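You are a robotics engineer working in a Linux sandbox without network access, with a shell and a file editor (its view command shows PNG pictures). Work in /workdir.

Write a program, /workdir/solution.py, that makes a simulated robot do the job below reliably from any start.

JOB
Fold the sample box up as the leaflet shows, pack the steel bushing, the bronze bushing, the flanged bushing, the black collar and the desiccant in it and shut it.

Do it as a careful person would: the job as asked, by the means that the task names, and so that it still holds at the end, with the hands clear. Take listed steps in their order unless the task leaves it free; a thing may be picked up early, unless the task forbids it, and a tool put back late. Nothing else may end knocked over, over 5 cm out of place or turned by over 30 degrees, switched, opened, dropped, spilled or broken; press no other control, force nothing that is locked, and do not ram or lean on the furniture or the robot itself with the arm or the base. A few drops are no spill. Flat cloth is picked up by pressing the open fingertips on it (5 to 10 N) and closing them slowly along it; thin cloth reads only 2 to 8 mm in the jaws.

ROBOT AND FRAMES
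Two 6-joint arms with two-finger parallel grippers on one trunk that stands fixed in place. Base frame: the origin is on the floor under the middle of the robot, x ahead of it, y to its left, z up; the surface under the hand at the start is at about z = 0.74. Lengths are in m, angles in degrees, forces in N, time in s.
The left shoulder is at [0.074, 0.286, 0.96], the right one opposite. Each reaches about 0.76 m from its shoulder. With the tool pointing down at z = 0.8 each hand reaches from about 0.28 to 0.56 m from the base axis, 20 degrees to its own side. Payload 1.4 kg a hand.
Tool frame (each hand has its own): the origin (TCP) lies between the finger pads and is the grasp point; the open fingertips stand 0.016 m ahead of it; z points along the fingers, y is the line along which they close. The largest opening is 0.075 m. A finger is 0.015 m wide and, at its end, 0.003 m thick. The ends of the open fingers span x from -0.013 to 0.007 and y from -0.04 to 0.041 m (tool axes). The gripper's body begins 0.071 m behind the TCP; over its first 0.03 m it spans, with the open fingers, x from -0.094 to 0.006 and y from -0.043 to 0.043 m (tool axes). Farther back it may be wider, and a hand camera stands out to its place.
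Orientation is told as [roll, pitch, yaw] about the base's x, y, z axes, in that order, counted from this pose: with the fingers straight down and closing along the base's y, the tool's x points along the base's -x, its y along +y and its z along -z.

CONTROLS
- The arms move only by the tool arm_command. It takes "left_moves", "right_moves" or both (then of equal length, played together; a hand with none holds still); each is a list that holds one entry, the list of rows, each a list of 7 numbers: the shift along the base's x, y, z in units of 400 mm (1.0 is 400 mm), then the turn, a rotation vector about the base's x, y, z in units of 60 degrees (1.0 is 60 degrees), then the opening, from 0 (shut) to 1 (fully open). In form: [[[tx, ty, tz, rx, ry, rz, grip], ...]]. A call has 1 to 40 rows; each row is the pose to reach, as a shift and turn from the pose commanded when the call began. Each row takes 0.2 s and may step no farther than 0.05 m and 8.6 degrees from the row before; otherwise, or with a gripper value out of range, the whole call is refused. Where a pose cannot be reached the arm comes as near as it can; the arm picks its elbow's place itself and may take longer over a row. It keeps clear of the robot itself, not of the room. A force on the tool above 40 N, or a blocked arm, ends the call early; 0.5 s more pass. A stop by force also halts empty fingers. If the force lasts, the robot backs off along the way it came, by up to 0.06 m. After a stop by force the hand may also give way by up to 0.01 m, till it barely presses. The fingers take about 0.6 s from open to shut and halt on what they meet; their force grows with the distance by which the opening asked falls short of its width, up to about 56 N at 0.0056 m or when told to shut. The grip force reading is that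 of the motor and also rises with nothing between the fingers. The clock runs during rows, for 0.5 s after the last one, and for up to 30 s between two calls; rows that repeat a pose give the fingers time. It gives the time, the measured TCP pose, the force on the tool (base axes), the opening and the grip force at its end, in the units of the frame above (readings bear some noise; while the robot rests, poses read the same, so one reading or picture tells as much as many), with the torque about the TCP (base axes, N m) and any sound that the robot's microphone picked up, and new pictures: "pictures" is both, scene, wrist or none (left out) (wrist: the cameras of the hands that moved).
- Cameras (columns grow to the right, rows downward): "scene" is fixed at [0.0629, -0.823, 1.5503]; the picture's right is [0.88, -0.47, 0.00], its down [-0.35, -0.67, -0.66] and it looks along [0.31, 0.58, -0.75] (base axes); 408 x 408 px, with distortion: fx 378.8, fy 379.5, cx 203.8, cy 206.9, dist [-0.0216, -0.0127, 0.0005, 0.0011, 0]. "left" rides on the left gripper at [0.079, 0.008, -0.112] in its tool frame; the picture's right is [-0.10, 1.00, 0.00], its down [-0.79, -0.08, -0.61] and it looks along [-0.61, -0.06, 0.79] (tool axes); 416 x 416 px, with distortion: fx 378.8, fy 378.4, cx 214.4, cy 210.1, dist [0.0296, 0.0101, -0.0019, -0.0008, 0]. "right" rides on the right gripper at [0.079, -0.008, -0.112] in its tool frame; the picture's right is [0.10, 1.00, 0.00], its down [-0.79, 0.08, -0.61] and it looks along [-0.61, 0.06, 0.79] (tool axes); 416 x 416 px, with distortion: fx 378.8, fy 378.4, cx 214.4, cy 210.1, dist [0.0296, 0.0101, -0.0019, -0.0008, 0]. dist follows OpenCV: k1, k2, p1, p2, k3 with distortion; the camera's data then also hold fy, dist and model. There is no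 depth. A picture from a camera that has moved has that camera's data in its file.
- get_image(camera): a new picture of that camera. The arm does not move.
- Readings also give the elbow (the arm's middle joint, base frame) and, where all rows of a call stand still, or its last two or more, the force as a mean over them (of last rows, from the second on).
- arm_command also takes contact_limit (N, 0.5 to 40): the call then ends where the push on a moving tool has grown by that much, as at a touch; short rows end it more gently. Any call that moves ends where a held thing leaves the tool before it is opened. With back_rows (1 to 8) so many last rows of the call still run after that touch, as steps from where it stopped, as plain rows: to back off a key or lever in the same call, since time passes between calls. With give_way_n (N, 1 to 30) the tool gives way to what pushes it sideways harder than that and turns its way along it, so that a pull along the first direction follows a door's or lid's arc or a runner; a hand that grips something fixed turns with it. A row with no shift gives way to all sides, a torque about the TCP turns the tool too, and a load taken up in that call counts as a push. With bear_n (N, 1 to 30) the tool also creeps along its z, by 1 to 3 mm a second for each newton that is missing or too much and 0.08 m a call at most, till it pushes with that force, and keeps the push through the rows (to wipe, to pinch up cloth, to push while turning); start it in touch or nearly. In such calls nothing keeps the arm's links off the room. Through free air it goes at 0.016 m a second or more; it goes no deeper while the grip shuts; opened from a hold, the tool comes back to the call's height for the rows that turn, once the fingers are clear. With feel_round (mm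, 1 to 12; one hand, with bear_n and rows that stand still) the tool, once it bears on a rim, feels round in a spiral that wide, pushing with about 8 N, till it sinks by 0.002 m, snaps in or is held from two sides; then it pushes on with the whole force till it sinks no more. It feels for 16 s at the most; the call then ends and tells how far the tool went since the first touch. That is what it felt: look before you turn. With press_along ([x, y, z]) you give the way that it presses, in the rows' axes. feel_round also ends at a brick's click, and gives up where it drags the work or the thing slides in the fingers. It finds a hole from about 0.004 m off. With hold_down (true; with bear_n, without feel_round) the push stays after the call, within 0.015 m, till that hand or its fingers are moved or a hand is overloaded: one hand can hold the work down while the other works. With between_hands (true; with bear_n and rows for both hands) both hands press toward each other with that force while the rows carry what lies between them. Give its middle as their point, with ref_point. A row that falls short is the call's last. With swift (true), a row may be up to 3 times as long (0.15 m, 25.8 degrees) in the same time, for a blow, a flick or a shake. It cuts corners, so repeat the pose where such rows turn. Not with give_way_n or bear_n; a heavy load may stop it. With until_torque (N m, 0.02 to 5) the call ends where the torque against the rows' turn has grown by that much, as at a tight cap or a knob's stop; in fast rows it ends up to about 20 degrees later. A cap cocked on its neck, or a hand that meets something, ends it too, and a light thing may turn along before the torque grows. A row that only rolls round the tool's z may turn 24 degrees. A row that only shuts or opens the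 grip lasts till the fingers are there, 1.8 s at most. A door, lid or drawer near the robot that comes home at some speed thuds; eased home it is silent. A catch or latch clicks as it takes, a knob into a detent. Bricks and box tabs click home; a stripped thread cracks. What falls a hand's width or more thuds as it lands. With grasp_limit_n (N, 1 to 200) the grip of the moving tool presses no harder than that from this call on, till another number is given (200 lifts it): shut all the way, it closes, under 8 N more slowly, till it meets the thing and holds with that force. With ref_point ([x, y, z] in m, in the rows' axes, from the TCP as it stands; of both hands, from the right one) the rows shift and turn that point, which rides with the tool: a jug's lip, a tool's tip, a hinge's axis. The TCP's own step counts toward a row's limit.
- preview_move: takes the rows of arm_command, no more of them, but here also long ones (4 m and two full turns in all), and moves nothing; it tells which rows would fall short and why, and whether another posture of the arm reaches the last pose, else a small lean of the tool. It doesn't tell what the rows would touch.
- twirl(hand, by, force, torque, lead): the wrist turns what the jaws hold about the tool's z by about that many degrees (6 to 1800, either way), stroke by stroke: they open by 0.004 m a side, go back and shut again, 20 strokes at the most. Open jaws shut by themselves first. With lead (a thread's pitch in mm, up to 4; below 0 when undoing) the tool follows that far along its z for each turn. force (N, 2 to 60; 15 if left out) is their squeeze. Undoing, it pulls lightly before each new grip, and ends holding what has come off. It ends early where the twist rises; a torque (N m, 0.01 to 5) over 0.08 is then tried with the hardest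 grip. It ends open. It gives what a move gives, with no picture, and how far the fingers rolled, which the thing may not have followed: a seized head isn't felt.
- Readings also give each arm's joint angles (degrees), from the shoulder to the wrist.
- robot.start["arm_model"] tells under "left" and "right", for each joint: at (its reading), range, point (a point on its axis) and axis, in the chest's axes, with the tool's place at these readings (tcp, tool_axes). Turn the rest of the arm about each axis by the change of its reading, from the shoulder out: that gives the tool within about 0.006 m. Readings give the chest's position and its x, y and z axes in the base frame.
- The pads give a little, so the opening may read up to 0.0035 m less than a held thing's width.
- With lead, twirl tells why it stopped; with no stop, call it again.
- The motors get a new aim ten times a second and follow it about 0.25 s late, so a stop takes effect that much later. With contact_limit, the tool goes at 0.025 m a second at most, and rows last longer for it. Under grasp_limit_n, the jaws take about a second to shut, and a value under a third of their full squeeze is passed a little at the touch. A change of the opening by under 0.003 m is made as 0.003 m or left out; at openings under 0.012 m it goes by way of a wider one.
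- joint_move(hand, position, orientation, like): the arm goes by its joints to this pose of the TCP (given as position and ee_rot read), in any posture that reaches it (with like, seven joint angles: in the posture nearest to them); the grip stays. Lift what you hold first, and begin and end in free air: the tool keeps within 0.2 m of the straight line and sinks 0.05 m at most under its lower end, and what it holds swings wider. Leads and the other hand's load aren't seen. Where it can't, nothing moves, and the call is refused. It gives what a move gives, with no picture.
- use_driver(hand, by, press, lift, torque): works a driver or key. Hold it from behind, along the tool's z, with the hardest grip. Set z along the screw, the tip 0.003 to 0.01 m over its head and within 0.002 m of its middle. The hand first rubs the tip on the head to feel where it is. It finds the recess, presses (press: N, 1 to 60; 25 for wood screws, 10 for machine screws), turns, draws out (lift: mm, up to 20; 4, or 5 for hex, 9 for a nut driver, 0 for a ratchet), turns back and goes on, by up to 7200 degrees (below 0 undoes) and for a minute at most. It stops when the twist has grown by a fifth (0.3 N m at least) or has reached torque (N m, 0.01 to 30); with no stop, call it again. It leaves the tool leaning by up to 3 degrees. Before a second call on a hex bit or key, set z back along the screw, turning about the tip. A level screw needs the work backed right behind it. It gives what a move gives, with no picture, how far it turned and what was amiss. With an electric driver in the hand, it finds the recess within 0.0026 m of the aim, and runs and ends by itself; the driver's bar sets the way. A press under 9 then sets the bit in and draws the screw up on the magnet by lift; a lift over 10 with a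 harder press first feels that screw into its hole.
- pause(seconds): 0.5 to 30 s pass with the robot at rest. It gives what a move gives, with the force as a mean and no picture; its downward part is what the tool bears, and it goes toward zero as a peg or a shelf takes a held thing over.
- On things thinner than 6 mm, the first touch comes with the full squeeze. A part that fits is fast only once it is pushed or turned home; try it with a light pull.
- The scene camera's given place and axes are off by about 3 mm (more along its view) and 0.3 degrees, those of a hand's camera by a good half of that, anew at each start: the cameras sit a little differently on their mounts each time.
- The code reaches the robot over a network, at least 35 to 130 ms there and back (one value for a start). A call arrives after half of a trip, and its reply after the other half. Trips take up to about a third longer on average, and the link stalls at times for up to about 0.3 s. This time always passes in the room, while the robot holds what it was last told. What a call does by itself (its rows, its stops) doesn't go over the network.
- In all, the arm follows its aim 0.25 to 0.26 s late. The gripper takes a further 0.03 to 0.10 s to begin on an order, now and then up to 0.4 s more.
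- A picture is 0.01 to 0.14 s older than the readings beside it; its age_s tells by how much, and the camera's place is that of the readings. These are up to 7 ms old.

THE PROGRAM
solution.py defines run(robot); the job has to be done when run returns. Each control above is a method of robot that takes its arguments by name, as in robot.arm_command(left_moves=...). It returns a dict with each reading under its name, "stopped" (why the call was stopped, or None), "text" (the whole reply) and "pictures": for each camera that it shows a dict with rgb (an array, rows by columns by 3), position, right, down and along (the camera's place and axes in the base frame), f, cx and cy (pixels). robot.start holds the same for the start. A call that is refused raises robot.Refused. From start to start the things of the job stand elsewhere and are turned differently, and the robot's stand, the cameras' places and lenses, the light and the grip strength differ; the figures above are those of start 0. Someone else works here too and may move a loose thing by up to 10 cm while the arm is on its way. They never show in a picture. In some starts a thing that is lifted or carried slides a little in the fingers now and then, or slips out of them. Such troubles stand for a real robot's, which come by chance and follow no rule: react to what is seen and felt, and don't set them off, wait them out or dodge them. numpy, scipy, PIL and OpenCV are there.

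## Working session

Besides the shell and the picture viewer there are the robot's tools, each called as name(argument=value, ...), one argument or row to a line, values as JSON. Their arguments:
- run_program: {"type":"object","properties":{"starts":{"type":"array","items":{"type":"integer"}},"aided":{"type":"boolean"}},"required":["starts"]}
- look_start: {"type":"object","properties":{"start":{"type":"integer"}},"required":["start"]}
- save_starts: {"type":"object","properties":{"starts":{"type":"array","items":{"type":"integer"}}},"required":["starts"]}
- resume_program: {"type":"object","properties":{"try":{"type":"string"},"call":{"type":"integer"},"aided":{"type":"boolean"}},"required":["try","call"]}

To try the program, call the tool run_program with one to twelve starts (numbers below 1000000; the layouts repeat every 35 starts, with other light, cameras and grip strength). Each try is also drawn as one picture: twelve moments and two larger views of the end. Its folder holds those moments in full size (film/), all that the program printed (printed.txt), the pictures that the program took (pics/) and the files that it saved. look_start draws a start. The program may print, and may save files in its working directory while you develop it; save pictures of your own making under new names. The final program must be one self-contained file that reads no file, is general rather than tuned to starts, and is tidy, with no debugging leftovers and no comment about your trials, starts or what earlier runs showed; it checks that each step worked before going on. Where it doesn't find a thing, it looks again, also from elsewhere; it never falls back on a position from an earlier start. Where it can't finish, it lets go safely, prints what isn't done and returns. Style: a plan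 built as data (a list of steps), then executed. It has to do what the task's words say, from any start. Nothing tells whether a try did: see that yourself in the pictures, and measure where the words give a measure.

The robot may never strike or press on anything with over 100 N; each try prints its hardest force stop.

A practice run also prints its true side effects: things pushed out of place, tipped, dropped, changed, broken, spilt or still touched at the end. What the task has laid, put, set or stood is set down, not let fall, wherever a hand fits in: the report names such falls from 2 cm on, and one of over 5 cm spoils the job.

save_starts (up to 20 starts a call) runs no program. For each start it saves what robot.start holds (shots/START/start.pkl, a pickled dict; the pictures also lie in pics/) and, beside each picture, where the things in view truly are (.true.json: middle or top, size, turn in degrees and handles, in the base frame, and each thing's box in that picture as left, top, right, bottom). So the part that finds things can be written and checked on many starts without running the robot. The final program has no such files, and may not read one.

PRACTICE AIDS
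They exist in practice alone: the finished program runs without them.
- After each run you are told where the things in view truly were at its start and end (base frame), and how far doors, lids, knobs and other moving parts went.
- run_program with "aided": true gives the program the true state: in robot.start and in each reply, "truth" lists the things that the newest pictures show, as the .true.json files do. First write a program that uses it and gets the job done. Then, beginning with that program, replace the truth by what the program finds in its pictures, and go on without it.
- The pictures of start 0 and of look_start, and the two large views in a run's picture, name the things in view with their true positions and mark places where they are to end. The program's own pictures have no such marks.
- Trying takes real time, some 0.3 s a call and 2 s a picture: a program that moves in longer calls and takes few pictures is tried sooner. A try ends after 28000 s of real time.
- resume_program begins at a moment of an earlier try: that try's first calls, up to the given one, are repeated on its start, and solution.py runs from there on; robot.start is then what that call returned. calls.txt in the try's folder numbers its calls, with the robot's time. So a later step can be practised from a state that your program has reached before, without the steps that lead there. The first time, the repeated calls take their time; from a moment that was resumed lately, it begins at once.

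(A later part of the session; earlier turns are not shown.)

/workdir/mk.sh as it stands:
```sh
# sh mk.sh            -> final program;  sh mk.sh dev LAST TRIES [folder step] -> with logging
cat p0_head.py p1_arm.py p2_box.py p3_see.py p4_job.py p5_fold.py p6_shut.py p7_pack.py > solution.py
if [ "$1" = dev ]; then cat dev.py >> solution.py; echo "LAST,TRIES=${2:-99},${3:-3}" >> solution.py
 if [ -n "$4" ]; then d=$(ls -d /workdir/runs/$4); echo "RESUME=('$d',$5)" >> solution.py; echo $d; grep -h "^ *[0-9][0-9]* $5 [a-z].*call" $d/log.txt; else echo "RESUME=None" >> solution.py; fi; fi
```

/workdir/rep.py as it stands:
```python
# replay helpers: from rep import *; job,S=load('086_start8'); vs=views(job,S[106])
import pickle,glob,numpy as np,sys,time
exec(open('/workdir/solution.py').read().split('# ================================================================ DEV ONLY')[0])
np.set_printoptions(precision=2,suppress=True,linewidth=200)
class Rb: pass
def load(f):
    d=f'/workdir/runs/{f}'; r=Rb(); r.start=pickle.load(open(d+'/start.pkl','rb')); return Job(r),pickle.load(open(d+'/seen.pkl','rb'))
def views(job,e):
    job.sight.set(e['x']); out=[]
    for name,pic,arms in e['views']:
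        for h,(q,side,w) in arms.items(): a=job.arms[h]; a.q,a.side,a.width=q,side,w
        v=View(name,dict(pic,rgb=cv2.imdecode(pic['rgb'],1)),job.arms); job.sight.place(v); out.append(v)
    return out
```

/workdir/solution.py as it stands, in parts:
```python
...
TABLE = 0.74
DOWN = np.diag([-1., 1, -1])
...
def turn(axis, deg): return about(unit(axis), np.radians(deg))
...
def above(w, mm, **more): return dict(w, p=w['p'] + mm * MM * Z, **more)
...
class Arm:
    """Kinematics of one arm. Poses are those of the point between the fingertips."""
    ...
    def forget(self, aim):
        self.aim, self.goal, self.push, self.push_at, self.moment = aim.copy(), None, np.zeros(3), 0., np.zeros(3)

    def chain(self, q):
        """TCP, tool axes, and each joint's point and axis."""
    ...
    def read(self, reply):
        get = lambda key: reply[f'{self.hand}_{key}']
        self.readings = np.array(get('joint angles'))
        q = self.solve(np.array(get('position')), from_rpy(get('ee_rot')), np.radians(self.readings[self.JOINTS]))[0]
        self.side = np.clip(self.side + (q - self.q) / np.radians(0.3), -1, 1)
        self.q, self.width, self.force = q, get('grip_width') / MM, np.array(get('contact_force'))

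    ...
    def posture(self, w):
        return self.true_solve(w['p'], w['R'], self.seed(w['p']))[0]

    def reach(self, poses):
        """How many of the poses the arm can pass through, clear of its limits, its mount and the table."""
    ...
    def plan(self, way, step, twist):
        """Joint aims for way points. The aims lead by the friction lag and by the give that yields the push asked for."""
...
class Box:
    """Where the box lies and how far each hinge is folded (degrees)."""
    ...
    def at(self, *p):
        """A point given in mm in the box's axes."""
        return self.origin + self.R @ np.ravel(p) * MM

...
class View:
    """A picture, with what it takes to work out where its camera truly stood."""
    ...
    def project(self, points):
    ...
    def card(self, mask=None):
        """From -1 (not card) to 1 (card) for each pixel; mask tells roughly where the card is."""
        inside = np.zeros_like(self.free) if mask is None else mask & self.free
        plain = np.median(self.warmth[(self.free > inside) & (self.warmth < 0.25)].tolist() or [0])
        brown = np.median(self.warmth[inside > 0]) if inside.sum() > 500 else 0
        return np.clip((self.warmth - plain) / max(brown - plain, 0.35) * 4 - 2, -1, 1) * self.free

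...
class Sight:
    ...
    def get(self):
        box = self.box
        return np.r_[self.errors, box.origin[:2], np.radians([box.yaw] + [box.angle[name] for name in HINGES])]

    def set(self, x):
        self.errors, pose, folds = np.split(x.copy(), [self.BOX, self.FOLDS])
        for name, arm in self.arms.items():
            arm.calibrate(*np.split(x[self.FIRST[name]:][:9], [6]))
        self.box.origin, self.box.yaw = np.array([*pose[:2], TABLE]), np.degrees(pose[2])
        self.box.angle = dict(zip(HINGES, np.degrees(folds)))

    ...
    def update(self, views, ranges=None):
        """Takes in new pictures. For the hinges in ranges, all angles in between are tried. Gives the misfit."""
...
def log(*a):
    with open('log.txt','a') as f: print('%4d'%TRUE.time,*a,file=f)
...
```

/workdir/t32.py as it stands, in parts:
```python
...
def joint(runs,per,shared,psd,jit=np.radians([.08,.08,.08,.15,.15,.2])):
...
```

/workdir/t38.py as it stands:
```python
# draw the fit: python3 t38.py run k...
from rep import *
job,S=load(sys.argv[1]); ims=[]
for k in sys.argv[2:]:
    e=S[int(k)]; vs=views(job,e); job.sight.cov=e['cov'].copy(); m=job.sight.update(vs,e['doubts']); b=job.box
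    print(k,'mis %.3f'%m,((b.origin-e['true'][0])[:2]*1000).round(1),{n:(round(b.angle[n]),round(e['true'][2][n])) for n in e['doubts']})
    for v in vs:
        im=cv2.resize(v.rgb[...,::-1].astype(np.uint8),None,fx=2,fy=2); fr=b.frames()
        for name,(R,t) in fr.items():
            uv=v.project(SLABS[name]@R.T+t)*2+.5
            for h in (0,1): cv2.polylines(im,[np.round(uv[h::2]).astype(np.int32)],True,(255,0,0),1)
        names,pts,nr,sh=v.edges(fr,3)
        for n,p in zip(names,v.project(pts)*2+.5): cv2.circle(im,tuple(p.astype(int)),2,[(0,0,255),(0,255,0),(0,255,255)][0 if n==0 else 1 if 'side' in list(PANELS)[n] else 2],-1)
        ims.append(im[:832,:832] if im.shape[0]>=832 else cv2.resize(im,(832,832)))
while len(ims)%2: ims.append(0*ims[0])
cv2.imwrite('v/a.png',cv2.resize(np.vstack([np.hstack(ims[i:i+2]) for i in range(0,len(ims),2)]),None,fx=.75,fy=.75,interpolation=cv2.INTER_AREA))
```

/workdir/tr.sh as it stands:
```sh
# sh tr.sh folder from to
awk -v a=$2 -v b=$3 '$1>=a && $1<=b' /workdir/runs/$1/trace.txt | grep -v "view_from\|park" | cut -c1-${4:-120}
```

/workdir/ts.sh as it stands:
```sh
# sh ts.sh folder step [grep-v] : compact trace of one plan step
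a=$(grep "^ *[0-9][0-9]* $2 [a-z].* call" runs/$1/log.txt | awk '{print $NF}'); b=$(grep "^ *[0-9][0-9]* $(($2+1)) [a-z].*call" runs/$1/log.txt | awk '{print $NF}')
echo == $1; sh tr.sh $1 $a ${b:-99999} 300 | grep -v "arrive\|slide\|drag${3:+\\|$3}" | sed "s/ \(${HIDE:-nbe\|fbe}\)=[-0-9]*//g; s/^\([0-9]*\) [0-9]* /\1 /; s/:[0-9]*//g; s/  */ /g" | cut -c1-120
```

View /workdir/v/a.png

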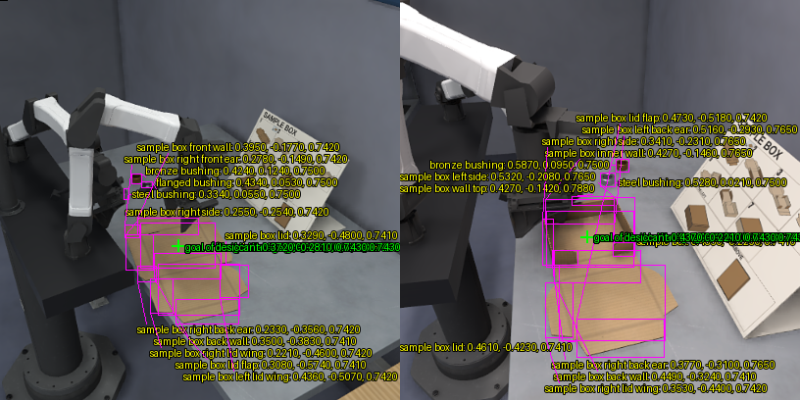

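```bash
cd /workdir && HIDE='ns\|fs\|nfe\|ffe\|nbe\|fbe' sh ts.sh 099_start23 14 | grep 'seat_tabs\|let_go' | head -16 | cut -c1-120; sh mk.sh dev 99 3; grep -n "def seat_tabs" solution.py; python3 - <<'EOF'
import pickle,numpy as np
exec(open('solution.py').read())
def chains(folder,calls):
    st=pickle.load(open(f'runs/{folder}/start.pkl','rb')); J=pickle.load(open(f'runs/{folder}/joint.pkl','rb'))
    A={h:Arm(st,h) for h in('left','right')}
    for n,names,d in J:
        if n in calls:
            print(n,names[-3:])
            for h in A:
                for k in('aim','q'):
                    p,R,P,_=A[h].chain(d[h][k]); print('  ',h,k,(p*1000).round(),'elbow',(P[2]*1000).round(),'wrist',(P[3]*1000).round(),(P[5]*1000).round(),np.degrees(d[h]['offset']).round(1) if k=='q' else '')
chains('099_start24',[52])
import re
L=[l for l in open('runs/099_start23/trace.txt') if 'seat_tabs' in l]
ns=[int(l.split()[0]) for l in L if 1706<=int(l.split()[1])<=1711]
chains('099_start23',ns)
EOF
```

```text
603 r lock_front/seat_tabs [-17 -58 16] w0.0 g6 [-2 -1 6] |426 -226 1.1 0| fr=90 top=83 in=97
604 r seat_tabs/travel [81 75 85] w0.0 g7 [1 1 1] |426 -226 1.1 0| fr=90 top=83 in=97
605 r seat_tabs/travel [78 72 86] w0.0 g7 [ 1 -1 1] |426 -226 1.1 0| fr=90 top=83 in=97
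606 r lock_front/seat_tabs [80 73 68] w0.0 g7 [0 0 2] |426 -226 0.9 0| fr=90 top=83 in=97
607 r lock_front/seat_tabs [79 72 67] w0.0 g7 [6 3 0] |426 -226 0.9 0| fr=90 top=83 in=97
608 r seat_tabs/bear [79 73 64] w0.0 g7 [ 0 0 20] |426 -226 0.9 0| fr=90 top=83 in=97
609 r lock_front/seat_tabs [79 73 64] w0.0 g6 [ 0 1 23] |426 -226 0.9 0| fr=90 top=84 in=97
610 r lock_front/seat_tabs [78 73 64] w0.0 g7 [-3 -2 24] |426 -226 0.9 0| fr=90 top=84 in=97
611 r lock_front/seat_tabs [77 72 63] w0.0 g6 [-2 1 26] |426 -226 0.9 0| fr=90 top=84 in=97
612 r lock_front/seat_tabs [76 72 62] w0.0 g6 [-1 0 27] |426 -226 0.9 0| fr=90 top=84 in=96
613 r lock_front/seat_tabs [77 73 63] w0.0 g7 [-4 0 26] |426 -226 0.9 0| fr=90 top=84 in=96
614 r lock_front/seat_tabs [78 73 63] w0.0 g7 [-4 0 25] |426 -226 0.9 0| fr=90 top=85 in=96
615 l lock_front/seat_tabs [-72 60 35] w14.7 g0 [-2 2 1] |426 -226 0.9 0| fr=90 top=95 in=86
616 l lock_front/seat_tabs [-71 61 35] w14.7 g0 [-2 2 1] |426 -226 0.9 0| fr=90 top=95 in=86
617 l let_go [-71 65 35] w30.7 g0 [0 0 3] |427 -227 1.2 0| fr=90 top=95 in=86
618 l let_go [-71 65 35] w30.7 g0 [ 0 -1 2] |427 -227 1.2 0| fr=90 top=95 in=86
1387:def seat_tabs(job):
52 ['travel', 'move', 'send']
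   left aim [ 151. -215.  875.] elbow [  94.   50. 1085.] wrist [ 127. -198. 1118.] [ 142. -214. 1013.] 
   left q [ 170. -210.  888.] elbow [ 102.   56. 1094.] wrist [ 145. -190. 1131.] [ 161. -208. 1026.] [0. 0. 0. 0. 0. 0.]
   right aim [ 300. -417.  957.] elbow [ 116. -322. 1221.] wrist [ 350. -414. 1196.] [ 347. -414. 1087.] 
   right q [ 299. -416.  949.] elbow [ 120. -324. 1220.] wrist [ 352. -417. 1188.] [ 348. -416. 1078.] [-0.1 -0.1 -0.  -2.  -0.7  0.8]
611 ['persist', 'move', 'send']
   left aim [ 353. -164.  761.] elbow [ 189.   75. 1070.] wrist [ 310. -136. 1000.] [ 336. -155.  898.] 
   left q [ 352. -169.  774.] elbow [ 188.   77. 1076.] wrist [ 309. -135. 1013.] [ 335. -157.  911.] [ 0.1  0.8  1.5  2.4  0.5 -0.7]
   right aim [ 452. -167.  725.] elbow [ 299. -210. 1080.] wrist [ 507. -131.  962.] [ 484. -133.  855.] 
   right q [ 501. -151.  803.] elbow [ 280. -216. 1113.] wrist [ 507. -129. 1047.] [ 505. -125.  938.] [-0.1  0.3 -0.1 -3.1 -1.4  2.3]
612 ['persist', 'move', 'send']
   left aim [ 353. -164.  761.] elbow [ 189.   75. 1070.] wrist [ 310. -136. 1000.] [ 336. -155.  898.] 
   left q [ 352. -169.  774.] elbow [ 187.   77. 1076.] wrist [ 308. -135. 1013.] [ 335. -157.  911.] [ 0.1  0.8  1.5  2.4  0.5 -0.7]
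   right aim [ 451. -167.  723.] elbow [ 299. -209. 1079.] wrist [ 507. -130.  960.] [ 483. -133.  853.] 
   right q [ 500. -151.  802.] elbow [ 279. -216. 1113.] wrist [ 506. -129. 1046.] [ 504. -125.  938.] [-0.1  0.3 -0.1 -3.1 -1.4  2.3]
613 ['persist', 'move', 'send']
   left aim [ 353. -164.  761.] elbow [ 189.   75. 1070.] wrist [ 310. -136. 1000.] [ 336. -155.  898.] 
   left q [ 352. -169.  774.] elbow [ 187.   77. 1076.] wrist [ 308. -135. 1013.] [ 335. -157.  911.] [ 0.1  0.8  1.5  2.4  0.5 -0.7]
   right aim [ 452. -166.  725.] elbow [ 298. -209. 1080.] wrist [ 507. -130.  962.] [ 483. -133.  856.] 
   right q [ 501. -151.  803.] elbow [ 279. -216. 1113.] wrist [ 507. -129. 1048.] [ 505. -124.  939.] [-0.1  0.3 -0.1 -3.1 -1.4  2.3]
614 ['persist', 'move', 'send']
   left aim [ 353. -164.  761.] elbow [ 189.   75. 1070.] wrist [ 310. -136. 1000.] [ 336. -155.  898.] 
   left q [ 352. -169.  775.] elbow [ 187.   77. 1076.] wrist [ 308. -135. 1013.] [ 335. -157.  911.] [ 0.1  0.8  1.5  2.4  0.5 -0.7]
   right aim [ 455. -165.  726.] elbow [ 299. -209. 1079.] wrist [ 509. -129.  963.] [ 486. -132.  857.] 
   right q [ 502. -151.  803.] elbow [ 281. -215. 1111.] wrist [ 509. -128. 1048.] [ 506. -124.  939.] [-0.1  0.3 -0.1 -3.1 -1.4  2.3]
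615 ['persist', 'move', 'send']
   left aim [ 359. -168.  782.] elbow [ 187.   78. 1078.] wrist [ 310. -135. 1019.] [ 338. -157.  918.] 
   left q [ 352. -167.  775.] elbow [ 187.   77. 1077.] wrist [ 309. -135. 1014.] [ 335. -156.  911.] [ 0.1  0.8  1.5  2.4  0.5 -0.7]
   right aim [ 455. -165.  726.] elbow [ 299. -209. 1079.] wrist [ 509. -129.  963.] [ 486. -132.  857.] 
   right q [ 501. -152.  802.] elbow [ 281. -215. 1110.] wrist [ 509. -128. 1046.] [ 506. -124.  937.] [-0.1  0.3 -0.1 -3.1 -1.4  2.3]
616 ['persist', 'move', 'send']
   left aim [ 354. -164.  768.] elbow [ 188.   74. 1070.] wrist [ 309. -138. 1007.] [ 334. -157.  904.] 
   left q [ 353. -167.  775.] elbow [ 187.   77. 1077.] wrist [ 309. -135. 1014.] [ 335. -156.  911.] [ 0.1  0.8  1.5  2.4  0.5 -0.7]
   right aim [ 455. -165.  726.] elbow [ 299. -209. 1079.] wrist [ 509. -129.  963.] [ 486. -132.  857.] 
   right q [ 501. -152.  802.] elbow [ 281. -215. 1110.] wrist [ 509. -128. 1046.] [ 506. -124.  937.] [-0.1  0.3 -0.1 -3.1 -1.4  2.3]
```

```bash
cd /workdir && HIDE='ns\|fs\|nfe\|ffe\|nbe\|fbe\|fr\|top\|in\|bk\|lid\|fl\|nw\|fw' sh ts.sh 099_start17 23 | head -24 | cut -c1-100; grep -A8 "^ *[0-9]* 23 pack" runs/099_start17/log.txt | cut -c1-150; grep -h "mis0.\(0[6-9]\|[1-9]\)" runs/099_start*/log.txt | cut -c1-100 | head -30; python3 t38.py 099_start20 125 128
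```

```text
== 099_start17
1000 l carry/travel [215 234 64] w71.0 g0 [-8 6 0] |412 -232 -1.5 0|
1001 l carry/travel [224 231 79] w71.0 g0 [-9 4 1] |412 -232 -1.5 0|
1003 l carry/travel [230 225 65] w71.0 g0 [10 -5 -2] |412 -232 -1.5 0|
1004 l carry/travel [233 227 74] w71.0 g0 [ 6 -4 -1] |412 -232 -1.5 0|
1006 l pack/carry [232 226 42] w71.0 g0 [ 2 -1 1] |412 -232 -1.5 0|
1007 l pack/carry [234 227 41] w71.0 g0 [-11 5 1] |412 -232 -1.5 0|
1008 l carry/jaws [234 227 41] w45.8 g39 [-5 2 2] |412 -232 -1.5 0|
1009 l carry/jaws [234 227 41] w45.8 g39 [-5 2 2] |412 -232 -1.5 0|
1010 l carry/jaws [234 227 41] w45.8 g40 [-5 2 2] |412 -232 -1.5 0|
1011 l pinch/jaws [234 227 41] w45.8 g39 [-5 3 2] |412 -232 -1.5 0|
1012 l carry/travel [-70 164 61] w45.8 g39 [ 3 -4 -4] |412 -232 -1.3 0|
1013 l carry/travel [-67 160 71] w45.8 g39 [ 0 0 -4] |412 -232 -1.3 0|
1014 l pack/carry [-70 161 41] w45.8 g39 [-1 0 3] |412 -232 -1.3 0|
1015 l pack/carry [-68 160 44] w45.8 g39 [ 2 -3 -3] |412 -232 -1.3 0|
1016 l pack/carry [-66 157 40] w45.8 g39 [-2 2 8] |412 -232 -1.3 0|
1017 l carry/jaws [-65 157 42] w66.9 g0 [ 0 -1 0] |412 -232 -1.3 0|
1018 l let_go [-73 163 32] w74.9 g0 [-1 2 8] |412 -232 -1.3 0|
1019 l let_go [-92 185 75] w74.9 g0 [ 3 -2 -1] |412 -232 -1.3 0|
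1047 r carry/travel [-53 190 52] w71.0 g0 [0 0 2] |412 -232 -1.5 0|
1048 r carry/travel [-56 186 52] w71.0 g0 [ 4 4 -2] |412 -232 -1.5 0|
1050 r pack/carry [-56 189 20] w71.0 g0 [-1 -2 2] |412 -232 -1.5 0|
1051 r pack/carry [-55 189 20] w71.0 g0 [ 4 3 -1] |412 -232 -1.5 0|
1052 r carry/jaws [-55 188 20] w46.1 g39 [ 3 2 -1] |412 -232 -1.5 0|
2700 23 pack the black collar call 998 
2711   part#118 l black 7,-5 moved 15
2716   part#119 l black 7,-4 moved 0
2736   cut ['f', 'pack', 'carry'] row 1 (row 1: the arm can't take that pose from this posture; short by 0.0 m and 4.0 degrees)
2736   TROUBLE row 1 (row 1: the arm can't take that pose from this posture; short by 0.0 m and 4.0 degrees)
2762   see#120 r3 mis0.02  d-2,-2,0.7
2776   parts#121 r3 steel:0,-1 bronz:-3,-1 flang:0,-2 black:- desic:-
2792   parts#122 l1 black:- desic:-1,-4
2796   parts#123 l2 black:- desic:-1,-4
  80   see#2 s1 mis0.46 REJECT d3,-24,-4.4
 114   see#5 s1 mis0.52 REJECT d-2,1,1.4
 399   see#21 s1 mis0.46 REJECT d2,-2,-0.5
 901   see#43 r1 mis0.06  d-1,-1,-0.4
2427   see#99 r2 mis0.10  d-4,-4,1.1 at 390,-233,-2 top=84~4/87? in=93~4/92? bk=36~2/35 lid=4~2/6
2710   see#119 r2 mis0.08  d-1,-1,-0.5
 597   see#27 r1 mis0.07  d-2,0,-0.2
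  97   see#2 s1 mis0.06  d0,0,-0.2
 130   see#5 s1 mis0.07  d0,-1,-0.3
 423   see#22 s1 mis0.07  d-1,-2,0.0
2366   see#94 r2 mis0.06  d-2,-2,0.5 at 400,-230,-3 top=87~4/90 in=93~4/89? bk=37~2/35 lid=5~2/6
2669   see#115 r2 mis0.07  d-2,-1,-0.1 at 400,-230,-2 top=89~3/95 in=90~3/84
2820   see#125 r2 mis0.11 REJECT d-2,-1,-0.5
2834   see#126 r3 mis0.38 REJECT d-29,-19,45.3 at 390,-235,0 top=89~3/95 in=90~3/84
2859   see#127 r3 mis0.47 REJECT d-29,-19,45.3 at 390,-235,0 top=89~3/95 in=90~3/84
2877   see#128 r4 mis0.09  d-2,-2,0.0
2309   see#95 r2 mis0.13 REJECT d-5,-4,3.3 at 387,-227,-3 top=87~4/87 in=93~4/92? bk=38~14/35 lid=2~
1772   see#72 r2 mis0.06  d1,-24,-0.1 at 429,-204,0 fr=42~2/90 top=47~3/95 in=61~3/85 nfe=84~2/90 fs
  89   see#2 s1 mis0.06  d0,1,-0.2
125 mis 0.127 [-2.3 -1. ] {}
128 mis 0.112 [-2.3 -2.1] {}
```

View /workdir/v/a.png

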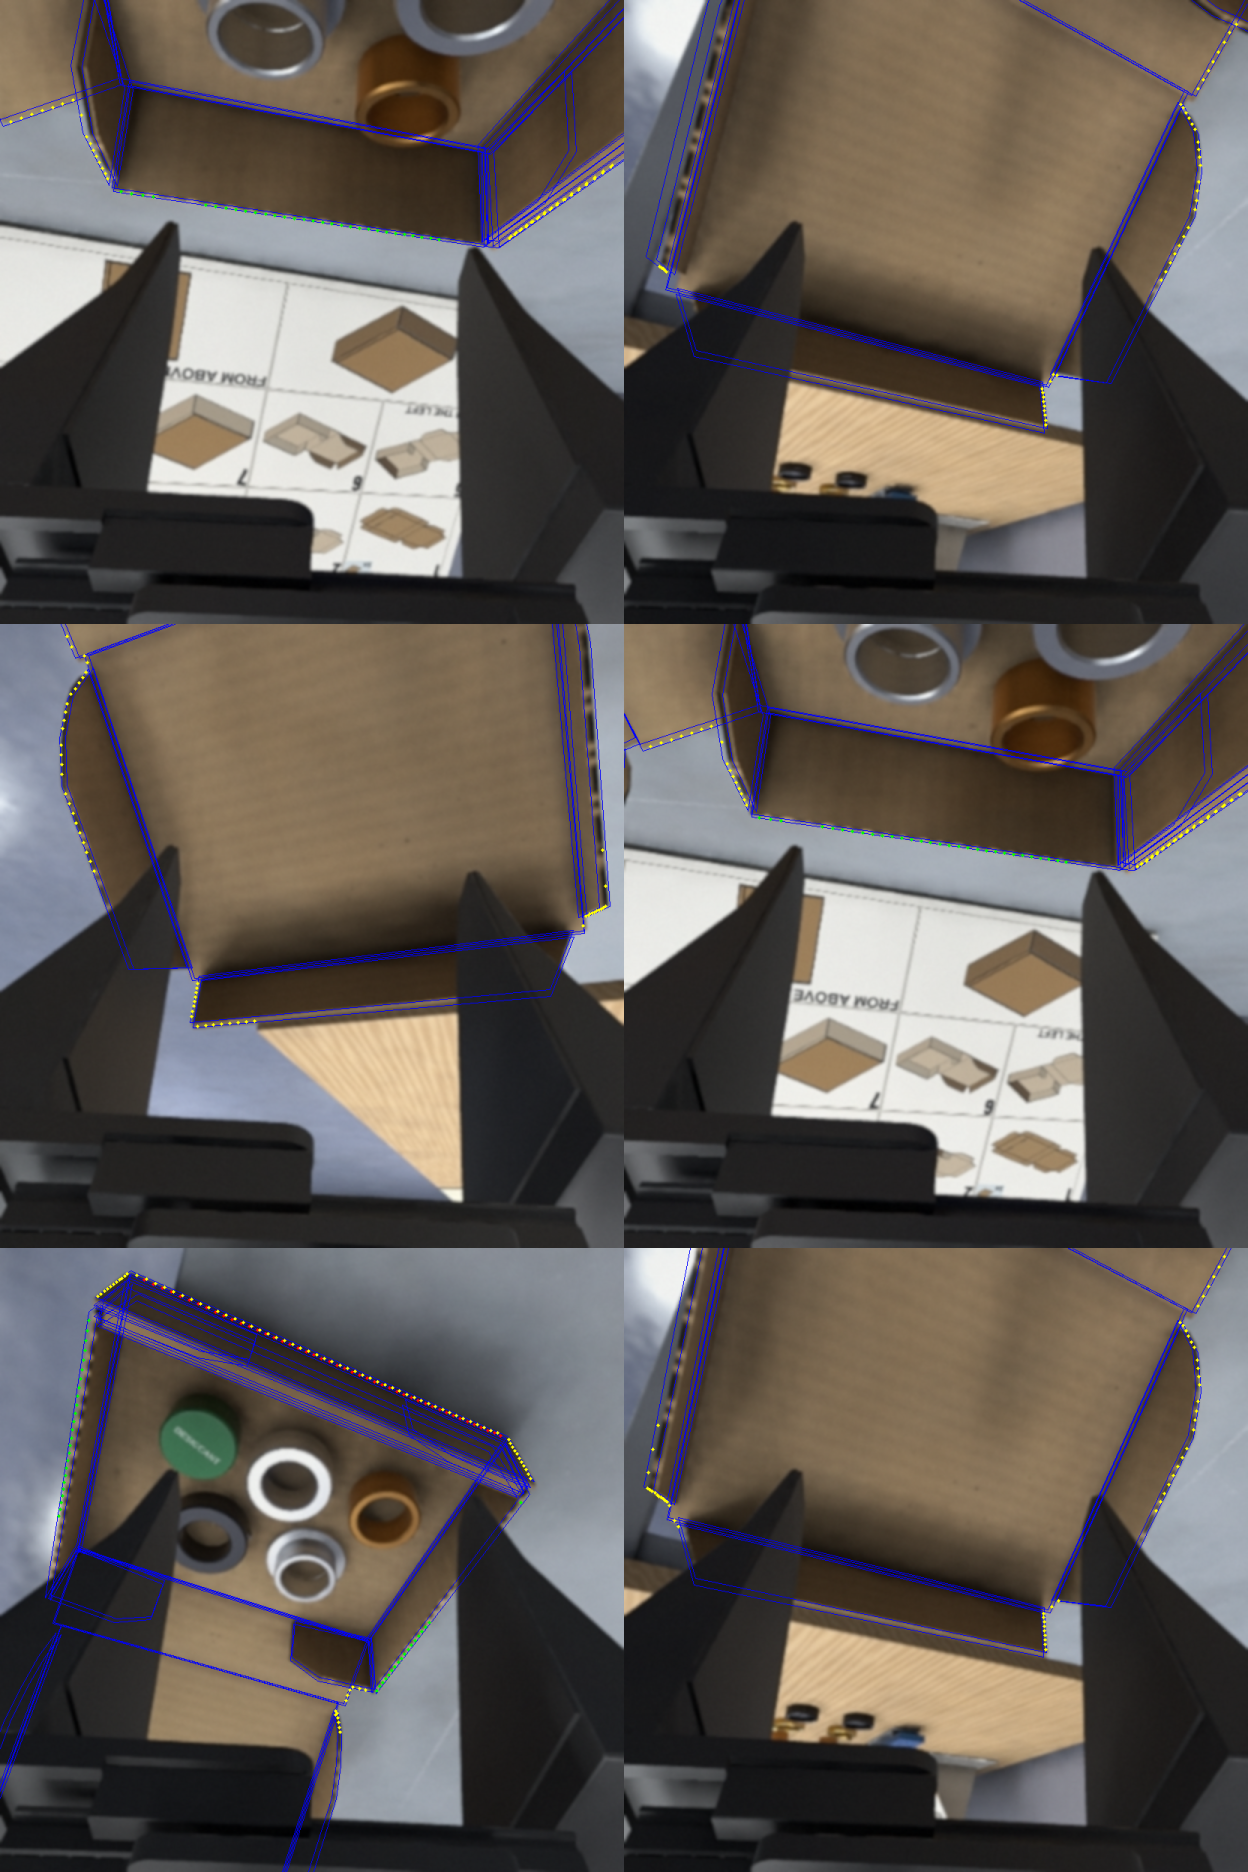

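```bash
cd /workdir && python3 - <<'EOF'
import pickle,numpy as np,cv2
exec(open('solution.py').read())
ims=[]
for s in (14,20,21):
    st=pickle.load(open(f'runs/099_start{s}/start.pkl','rb')); A={h:Arm(st,h) for h in('left','right')}
    S=pickle.load(open(f'runs/099_start{s}/seen.pkl','rb'))
    e=[e for e in S if e['views'][0][0]=='scene'][0]; pic=dict(e['views'][0][1]); pic['rgb']=cv2.imdecode(pic['rgb'],1)
    v=View('scene',pic,{}); im=np.ascontiguousarray(pic['rgb'][...,::-1])
    for y in(-0.6,-0.7,-0.8):
        uv=v.project(np.array([[x,y,TABLE] for x in np.arange(0.25,1,0.05)]))
        for u in uv: cv2.circle(im,tuple(int(a) for a in u),1,(0,0,255),-1)
    c=np.uint8((v.card()+1)*127)
    ims.append(np.vstack([im,np.dstack([c]*3)]))
cv2.imwrite('v/a.png',np.hstack(ims))
EOF
```

```text
(no output)
```

View /workdir/v/a.png

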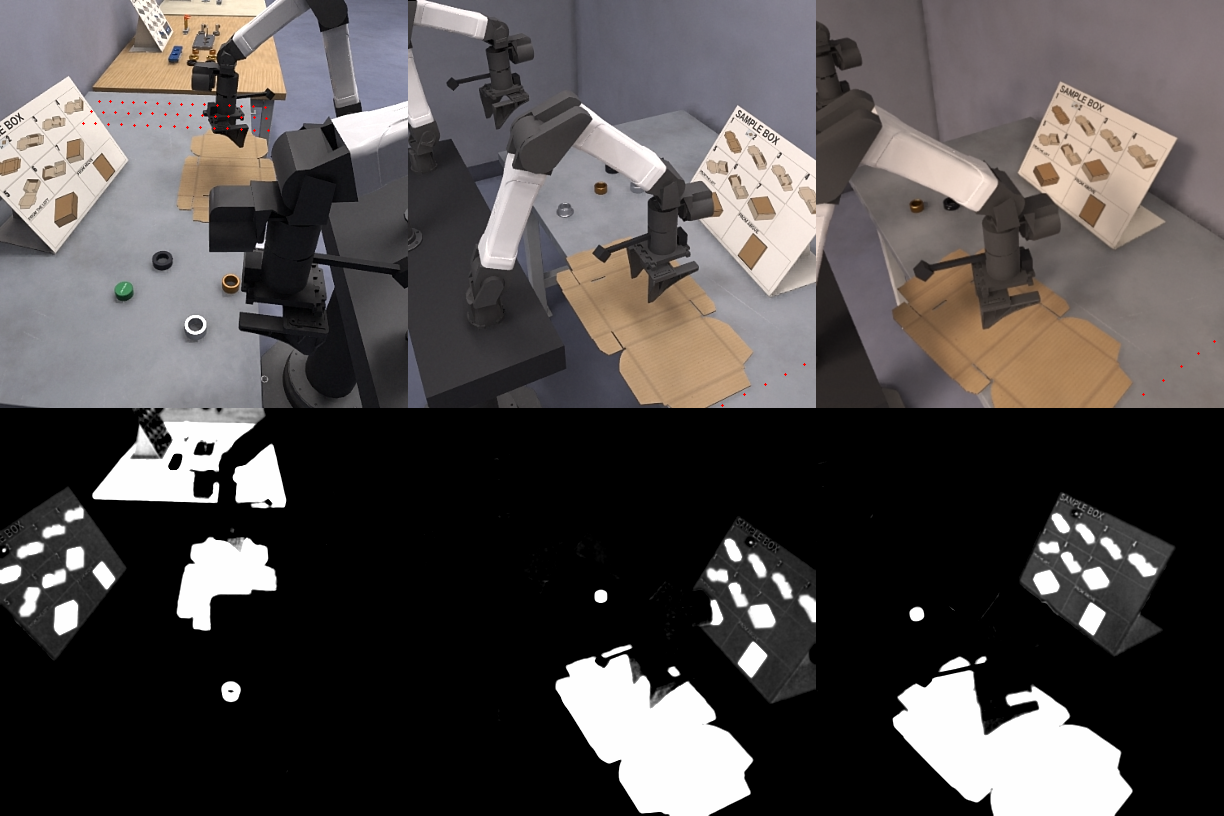

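```bash
cd /workdir && python3 - <<'EOF'
import pickle,numpy as np
exec(open('solution.py').read())
def show(folder,calls,h):
    st=pickle.load(open(f'runs/{folder}/start.pkl','rb')); J=pickle.load(open(f'runs/{folder}/joint.pkl','rb')); A=Arm(st,h)
    print(np.degrees(A.range).round().T)
    for n,names,d in J:
        if n in calls: print(n,names[-3:],*[k+str(np.degrees(d[h][k]).round(1)) for k in('aim','q')])
show('099_start17',range(1014,1020),'left')
import glob,re
t=open('runs/097_start19/log.txt').read(); print([l for l in t.split('\n') if 'TROUBLE' in l or 'cut' in l][-2:])
EOF
sed -n 1016,1020p runs/099_start17/calls.txt
```

```text
[[-148.  -88.   17.  -88.    2. -118.]
 [ 173.  118.  175.   88.  178.  118.]]
1014 ['carry', 'move', 'send'] aim[ 53.1  35.2 124.3 -28.2  91.6   2.6] q[ 53.   34.3 123.7 -26.4  92.1   3. ]
1015 ['carry', 'move', 'send'] aim[ 53.   32.7 124.  -29.1  93.    4. ] q[ 52.9  34.1 123.6 -26.6  92.4   3.4]
1016 ['persist', 'move', 'send'] aim[ 53.1  37.2 124.7 -28.6  92.3   3.7] q[ 52.8  35.3 123.7 -28.9  92.3   3.7]
1017 ['carry', 'jaws', 'send'] aim[ 53.1  37.2 124.7 -28.6  92.3   3.7] q[ 52.8  35.1 123.7 -29.   92.4   3.5]
1018 ['persist', 'move', 'send'] aim[ 52.9  35.5 124.4 -29.8  92.4   3.7] q[ 53.2  36.  127.8 -35.7  92.7   3.8]
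1019 ['persist', 'move', 'send'] aim[ 53.4  20.3 131.3 -21.3  93.4   4.4] q[ 53.6  23.3 134.6 -29.8  93.3   4.3]
["2950   cut ['f', 'pack', 'carry'] row 1 (row 1: the arm can't take that pose from this posture; short by 0.0 m and 4.0 degrees)", "2950   TROUBLE row 1 (row 1: the arm can't take that pose from this posture; short by 0.0 m and 4.0 degrees)"]
1016 2734.0 s arm_command
1017 2736.3 s arm_command
1018 2737.7 s arm_command
1019 2738.7 s arm_command
1020 2739.5 s arm_command
```

```bash
cd /workdir && python3 - <<'EOF'
import pickle,numpy as np,glob
exec(open('solution.py').read())
for folder in ['097_start19']+[f'099_start{s}' for s in (14,15,16,17,20,21,23)]:
    st=pickle.load(open(f'runs/{folder}/start.pkl','rb')); J=pickle.load(open(f'runs/{folder}/joint.pkl','rb'))
    out=[]
    for h in('left','right'):
        A=Arm(st,h); L=[]
        for n,names,d in J:
            P=A.chain(d[h]['aim'])[2]; L.append((round(np.linalg.norm((P[3]-A.points[0])[:2]),3),round(P[3][2],3),n,names[-3] if names[-3]!='travel' else names[-4],np.degrees(d[h]['aim'][1:4]).round().tolist()))
        L.sort(); seen=set(); 
        for l in L:
            if l[3] not in seen and l[0]<0.222: seen.add(l[3]); out.append((h[0],)+l)
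    print(folder,*out[:5],sep='\n   ')
EOF
```

```text
097_start19
   ('l', np.float64(0.219), np.float64(1.19), 1141, 'view_from', [-11.0, 121.0, 66.0])
   ('r', np.float64(0.208), np.float64(0.972), 194, 'persist', [21.0, 151.0, 16.0])
   ('r', np.float64(0.216), np.float64(0.994), 192, 'prise', [16.0, 149.0, 18.0])
   ('r', np.float64(0.216), np.float64(1.002), 188, 'arrive', [14.0, 148.0, 21.0])
099_start14
   ('l', np.float64(0.221), np.float64(1.19), 91, 'view_from', [-11.0, 121.0, 67.0])
   ('r', np.float64(0.209), np.float64(0.888), 198, 'persist', [47.0, 148.0, -64.0])
   ('r', np.float64(0.209), np.float64(0.888), 199, 'fold_up', [47.0, 148.0, -64.0])
   ('r', np.float64(0.212), np.float64(1.083), 116, 'view_from', [-4.0, 141.0, 19.0])
099_start15
   ('r', np.float64(0.211), np.float64(0.891), 158, 'persist', [46.0, 147.0, -65.0])
   ('r', np.float64(0.211), np.float64(0.891), 159, 'fold_up', [46.0, 147.0, -65.0])
   ('r', np.float64(0.218), np.float64(1.052), 15, 'view_from', [3.0, 144.0, 12.0])
099_start16
   ('r', np.float64(0.213), np.float64(0.973), 222, 'persist', [21.0, 150.0, 13.0])
   ('r', np.float64(0.214), np.float64(1.128), 10, 'view_from', [-9.0, 134.0, 47.0])
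   ('r', np.float64(0.216), np.float64(0.882), 207, 'fold_up', [49.0, 146.0, -64.0])
   ('r', np.float64(0.22), np.float64(0.995), 220, 'prise', [16.0, 147.0, 16.0])
   ('r', np.float64(0.22), np.float64(1.003), 216, 'arrive', [14.0, 147.0, 18.0])
099_start17
   ('r', np.float64(0.21), np.float64(0.973), 203, 'persist', [21.0, 150.0, 13.0])
   ('r', np.float64(0.214), np.float64(0.993), 221, 'bend', [16.0, 149.0, 13.0])
   ('r', np.float64(0.215), np.float64(1.017), 217, 'arrive', [10.0, 147.0, 20.0])
   ('r', np.float64(0.218), np.float64(0.995), 201, 'prise', [16.0, 148.0, 16.0])
   ('r', np.float64(0.219), np.float64(0.901), 876, 'fold_up', [43.0, 146.0, -57.0])
099_start20
   ('r', np.float64(0.213), np.float64(1.08), 132, 'view_from', [-3.0, 142.0, 19.0])
   ('r', np.float64(0.215), np.float64(0.879), 193, 'persist', [50.0, 146.0, -62.0])
   ('r', np.float64(0.215), np.float64(0.879), 194, 'fold_up', [50.0, 146.0, -62.0])
099_start21
   ('r', np.float64(0.21), np.float64(0.885), 173, 'persist', [48.0, 147.0, -63.0])
   ('r', np.float64(0.21), np.float64(0.885), 174, 'fold_up', [48.0, 147.0, -63.0])
   ('r', np.float64(0.214), np.float64(1.108), 247, 'view_from', [-7.0, 137.0, 40.0])
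099_start23
   ('r', np.float64(0.213), np.float64(1.081), 135, 'view_from', [-3.0, 141.0, 21.0])
   ('r', np.float64(0.214), np.float64(0.882), 227, 'persist', [49.0, 146.0, -59.0])
   ('r', np.float64(0.214), np.float64(0.882), 228, 'fold_up', [49.0, 146.0, -59.0])
   ('r', np.float64(0.216), np.float64(0.984), 262, 'bend', [19.0, 149.0, 17.0])
   ('r', np.float64(0.217), np.float64(1.008), 258, 'arrive', [12.0, 148.0, 25.0])
```

```bash
cd /workdir && awk '$2>=2943 && $2<=2954' runs/097_start19/trace.txt | cut -c1-70; python3 - <<'EOF'
import pickle,numpy as np
exec(open('solution.py').read())
def show(folder,calls,h):
    st=pickle.load(open(f'runs/{folder}/start.pkl','rb')); J=pickle.load(open(f'runs/{folder}/joint.pkl','rb')); A=Arm(st,h)
    for n,names,d in J:
        if n in calls: print(n,names[-3:],*[k+str(np.degrees(d[h][k]).round(1)) for k in('aim','q')],(A.chain(d[h]['aim'])[2][3]*1000).round())
ns=[int(l.split()[0]) for l in open('runs/097_start19/trace.txt') if 2943<=int(l.split()[1])<=2954]
show('097_start19',ns,'left'); show('099_start17',[1016,1017],'left')
EOF
grep -h "can't take" runs/*/log.txt | grep cut | cut -c1-150 | sort -k3 | uniq | head
```

```text
1112 2944 l carry:1594/travel:297 [-38 169  57] w36.0 g40 [ 2 -4 -3] |
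1113 2945 l carry:1594/travel:297 [-35 170  60] w36.0 g40 [ 1 -2 -2] |
1114 2947 l pack:1656/carry:1595 [-37 170  34] w36.0 g40 [-1  1  3] |3
1115 2948 l pack:1656/carry:1595 [-36 170  35] w36.0 g40 [-3  2  2] |3
1116 2949 l pack:1656/carry:1602 [-34 167  34] w36.0 g39 [-2  2  8] |3
1117 2951 l carry:1603/jaws:316 [-33 166  35] w57.0 g0 [0 0 0] |387 -2
1118 2952 l let_go:1003 [-39 172  22] w72.9 g0 [-2  3  9] |387 -233 -2
1119 2953 l let_go:1004 [-63 197  59] w72.9 g0 [ 2 -2 -1] |387 -233 -2
1120 2954 l park:855/travel:295 [-64 201  83] w72.9 g0 [ 0  1 -2] |387
1112 ['travel', 'move', 'send'] aim[ 51.4  29.6 124.7 -25.3  91.8   0.7] q[ 51.3  31.2 124.  -24.1  91.2   0.5] [254.  57. 995.]
1113 ['travel', 'move', 'send'] aim[ 50.8  29.2 124.3 -25.5  91.5  -0.7] q[ 51.   30.8 124.  -24.   91.2   0.1] [257.  59. 998.]
1114 ['carry', 'move', 'send'] aim[ 50.9  36.7 124.9 -30.   91.7  -0.4] q[ 51.2  35.5 124.4 -28.9  91.3   0.1] [256.  58. 958.]
1115 ['carry', 'move', 'send'] aim[ 50.8  36.1 123.5 -30.2  90.4  -0.6] q[ 51.1  35.5 124.4 -29.1  91.2   0.1] [260.  54. 964.]
1116 ['persist', 'move', 'send'] aim[ 51.1  38.8 124.9 -30.2  91.5  -0.4] q[ 51.2  36.3 124.4 -31.   91.2   0.1] [256.  57. 948.]
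1117 ['carry', 'jaws', 'send'] aim[ 51.1  38.8 124.9 -30.2  91.5  -0.4] q[ 51.2  36.2 124.3 -31.1  91.2   0.1] [256.  57. 948.]
1118 ['persist', 'move', 'send'] aim[ 51.4  37.1 124.8 -32.   91.6  -0.3] q[ 51.2  38.3 127.8 -38.4  91.1   0.2] [255.  56. 956.]
1119 ['persist', 'move', 'send'] aim[ 51.6  21.4 133.  -24.6  92.    0.4] q[ 51.4  25.9 136.6 -34.6  91.3   0.3] [ 231.   84. 1011.]
1120 ['travel', 'move', 'send'] aim[ 51.6  17.1 130.4 -19.1  92.    0.3] q[ 51.3  20.4 136.3 -28.5  91.6   0.3] [ 234.   81. 1038.]
1016 ['persist', 'move', 'send'] aim[ 53.1  37.2 124.7 -28.6  92.3   3.7] q[ 52.8  35.3 123.7 -28.9  92.3   3.7] [248.  50. 956.]
1017 ['carry', 'jaws', 'send'] aim[ 53.1  37.2 124.7 -28.6  92.3   3.7] q[ 52.8  35.1 123.7 -29.   92.4   3.5] [248.  50. 956.]
2736   cut ['f', 'pack', 'carry'] row 1 (row 1: the arm can't take that pose from this posture; short by 0.0 m and 4.0 degrees)
2950   cut ['f', 'pack', 'carry'] row 1 (row 1: the arm can't take that pose from this posture; short by 0.0 m and 4.0 degrees)
```

```bash
cd /workdir && cat > t44.py <<'EOF'
import pickle,numpy as np,sys
exec(open('solution.py').read())
def line(A,q):
    p,R,P,_=A.chain(q); K=[P[0],P[2],P[3],P[5],p]
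    return np.vstack([np.linspace(a,b,12) for a,b in zip(K,K[1:])])
for folder in sys.argv[1:]:
    st=pickle.load(open(f'runs/{folder}/start.pkl','rb')); J=pickle.load(open(f'runs/{folder}/joint.pkl','rb')); A={h:Arm(st,h) for h in('left','right')}
    T={int(l.split()[0]):l.split()[3] for l in open(f'runs/{folder}/trace.txt')}
    best={}
    for n,names,d in J:
        if n not in T: continue
        a,b=(line(A[h],d[h]['aim']) for h in A); D=np.linalg.norm(a[:,None]-b,axis=2); i,j=np.unravel_index(D.argmin(),D.shape)
        k='/'.join(x.split(':')[0] for x in T[n].split('/')); best[k]=min(best.get(k,(9,)),(D.min(),n,i/12,j/12))
    print(folder,*['%s %d(#%d l%.1f r%.1f)'%(k,v[0]*1000,*v[1:]) for k,v in sorted(best.items(),key=lambda e:e[1])[:4]])
EOF
python3 t44.py 099_start{14,15,16,17,20,21,23,24} 097_start{9,11,19}
```

```text
099_start14 close_lid/push_lid 73(#1065 l3.9 r3.9) close_lid/jaws 73(#1066 l3.9 r3.9) lock_front/seat_tabs 88(#598 l3.9 r3.8) close_lid 95(#1062 l3.8 r3.9)
099_start15 close_lid/push_lid 63(#1119 l3.9 r3.9) close_lid/jaws 63(#1120 l3.9 r3.9) lock_front/seat_tabs 85(#571 l3.9 r3.8) close_lid 85(#1116 l3.8 r3.9)
099_start16 close_lid/push_lid 68(#1030 l3.9 r3.9) close_lid/jaws 68(#1031 l3.9 r3.9) lock_front/seat_tabs 86(#574 l3.9 r3.8) close_lid 91(#1027 l3.8 r3.9)
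099_start17 close_lid/push_lid 53(#1129 l3.9 r3.9) close_lid/jaws 53(#1130 l3.9 r3.9) close_lid 74(#1126 l3.8 r3.9) lock_front/seat_tabs 81(#522 l1.9 r1.3)
099_start20 close_lid/push_lid 75(#1127 l3.9 r3.9) close_lid/jaws 75(#1128 l3.9 r3.9) lock_front/seat_tabs 85(#598 l1.9 r1.3) close_lid 96(#1124 l3.7 r3.9)
099_start21 close_lid/push_lid 69(#1064 l3.9 r3.9) close_lid/jaws 69(#1065 l3.9 r3.9) lock_front/seat_tabs 80(#500 l1.9 r1.3) close_lid 89(#1061 l3.8 r3.9)
099_start23 park/travel 63(#705 l2.5 r1.2) lock_front/seat_tabs 75(#615 l1.9 r1.2) let_go 75(#617 l1.9 r1.2) seat_tabs/bear 87(#695 l1.9 r1.2)
099_start24 view_from/travel 112(#52 l2.8 r0.3) park/travel 125(#57 l2.7 r0.4) arrive/travel 599(#36 l0.2 r0.2) place_box/drag 599(#40 l0.2 r0.2)
097_start9 close_lid/push_lid 84(#1694 l3.9 r3.9) close_lid/jaws 84(#1695 l3.9 r3.9) lock_front/seat_tabs 90(#561 l3.9 r3.8) seat_tabs/bear 100(#551 l3.9 r3.9)
097_start11 close_lid/push_lid 73(#1100 l3.9 r3.9) close_lid/jaws 73(#1101 l3.9 r3.9) lock_front/seat_tabs 87(#546 l3.9 r3.8) close_lid 93(#1097 l3.8 r3.9)
097_start19 close_lid/push_lid 64(#1191 l3.9 r3.9) close_lid/jaws 64(#1192 l3.9 r3.9) close_lid 85(#1188 l3.8 r3.9) lock_front/seat_tabs 86(#632 l1.9 r1.3)
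```

```bash
cd /workdir && cat > /tmp/t45.py <<'EOF'
import pickle,numpy as np,sys
exec(open('solution.py').read())
def line(A,q):
    p,R,P,_=A.chain(q); K=[P[0],P[2],P[3],P[5],p]
    return np.vstack([np.linspace(a,b,24) for a,b in zip(K,K[1:])])
folder='099_start23'
st=pickle.load(open(f'runs/{folder}/start.pkl','rb')); J=pickle.load(open(f'runs/{folder}/joint.pkl','rb')); A={h:Arm(st,h) for h in('left','right')}
S=pickle.load(open(f'runs/{folder}/state14.pkl','rb'))
for h in A: A[h].__dict__.update(S['arms'][h])
print([a.shift*1000 for a in A.values()],S['job']['table_edge'])
d=[d for n,_,d in J if n==614][0]; box=Box(); box.origin=np.array([.424,-.226,TABLE]); box.yaw=1
for roll in(10,17,22,28):
  for x,pitch in((76,0),(84,0),(76,10),(76,20)):
    w=dict(p=box.at(x,75,51),R=box.R@turn(X,roll)@turn(Y,-pitch)@turn(Z,90)@DOWN,grip=0,push=-28*Z)
    a=A['right']; a.q=a.posture(w); a.forget(a.q); q=a.plan([w],0.03,6)[-1][0]
    D=np.linalg.norm(line(A['left'],d['left']['aim'])[:36+36,None]-line(a,q)[:72],axis=2)
    print(roll,x,pitch,a.reach([w,above(w,40)]),'%.0f'%(D.min()*1000),np.degrees(a.q).round())
EOF
python3 /tmp/t45.py
```

```text
[array([16.2, -0.2,  4.8]), array([-13.7,  -6.4,   2.4])] 0.2599999999999999
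10 76 0 2 93 [ 20.  54.  64.  58.  81. -70.]
10 84 0 2 92 [ 20.  56.  60.  60.  81. -71.]
10 76 10 2 94 [ 22.  45.  83.  39.  84. -68.]
10 76 20 2 79 [ 23.  38.  98.  22.  89. -66.]
17 76 0 2 107 [ 18.  52.  69.  54.  74. -72.]
17 84 0 2 106 [ 18.  54.  65.  56.  74. -73.]
17 76 10 2 104 [ 19.  43.  87.  35.  77. -69.]
17 76 20 2 87 [ 21.  36. 101.  18.  82. -65.]
22 76 0 2 116 [ 16.  51.  72.  52.  69. -74.]
22 84 0 2 116 [ 16.  53.  68.  54.  69. -74.]
22 76 10 2 112 [ 17.  42.  89.  33.  72. -69.]
22 76 20 2 90 [ 19.  35. 103.  15.  77. -65.]
28 76 0 2 126 [ 14.  50.  74.  49.  63. -76.]
28 84 0 2 127 [ 13.  52.  71.  51.  63. -76.]
28 76 10 2 121 [ 15.  41.  92.  30.  66. -70.]
28 76 20 2 93 [ 16.  35. 106.  11.  70. -65.]
```

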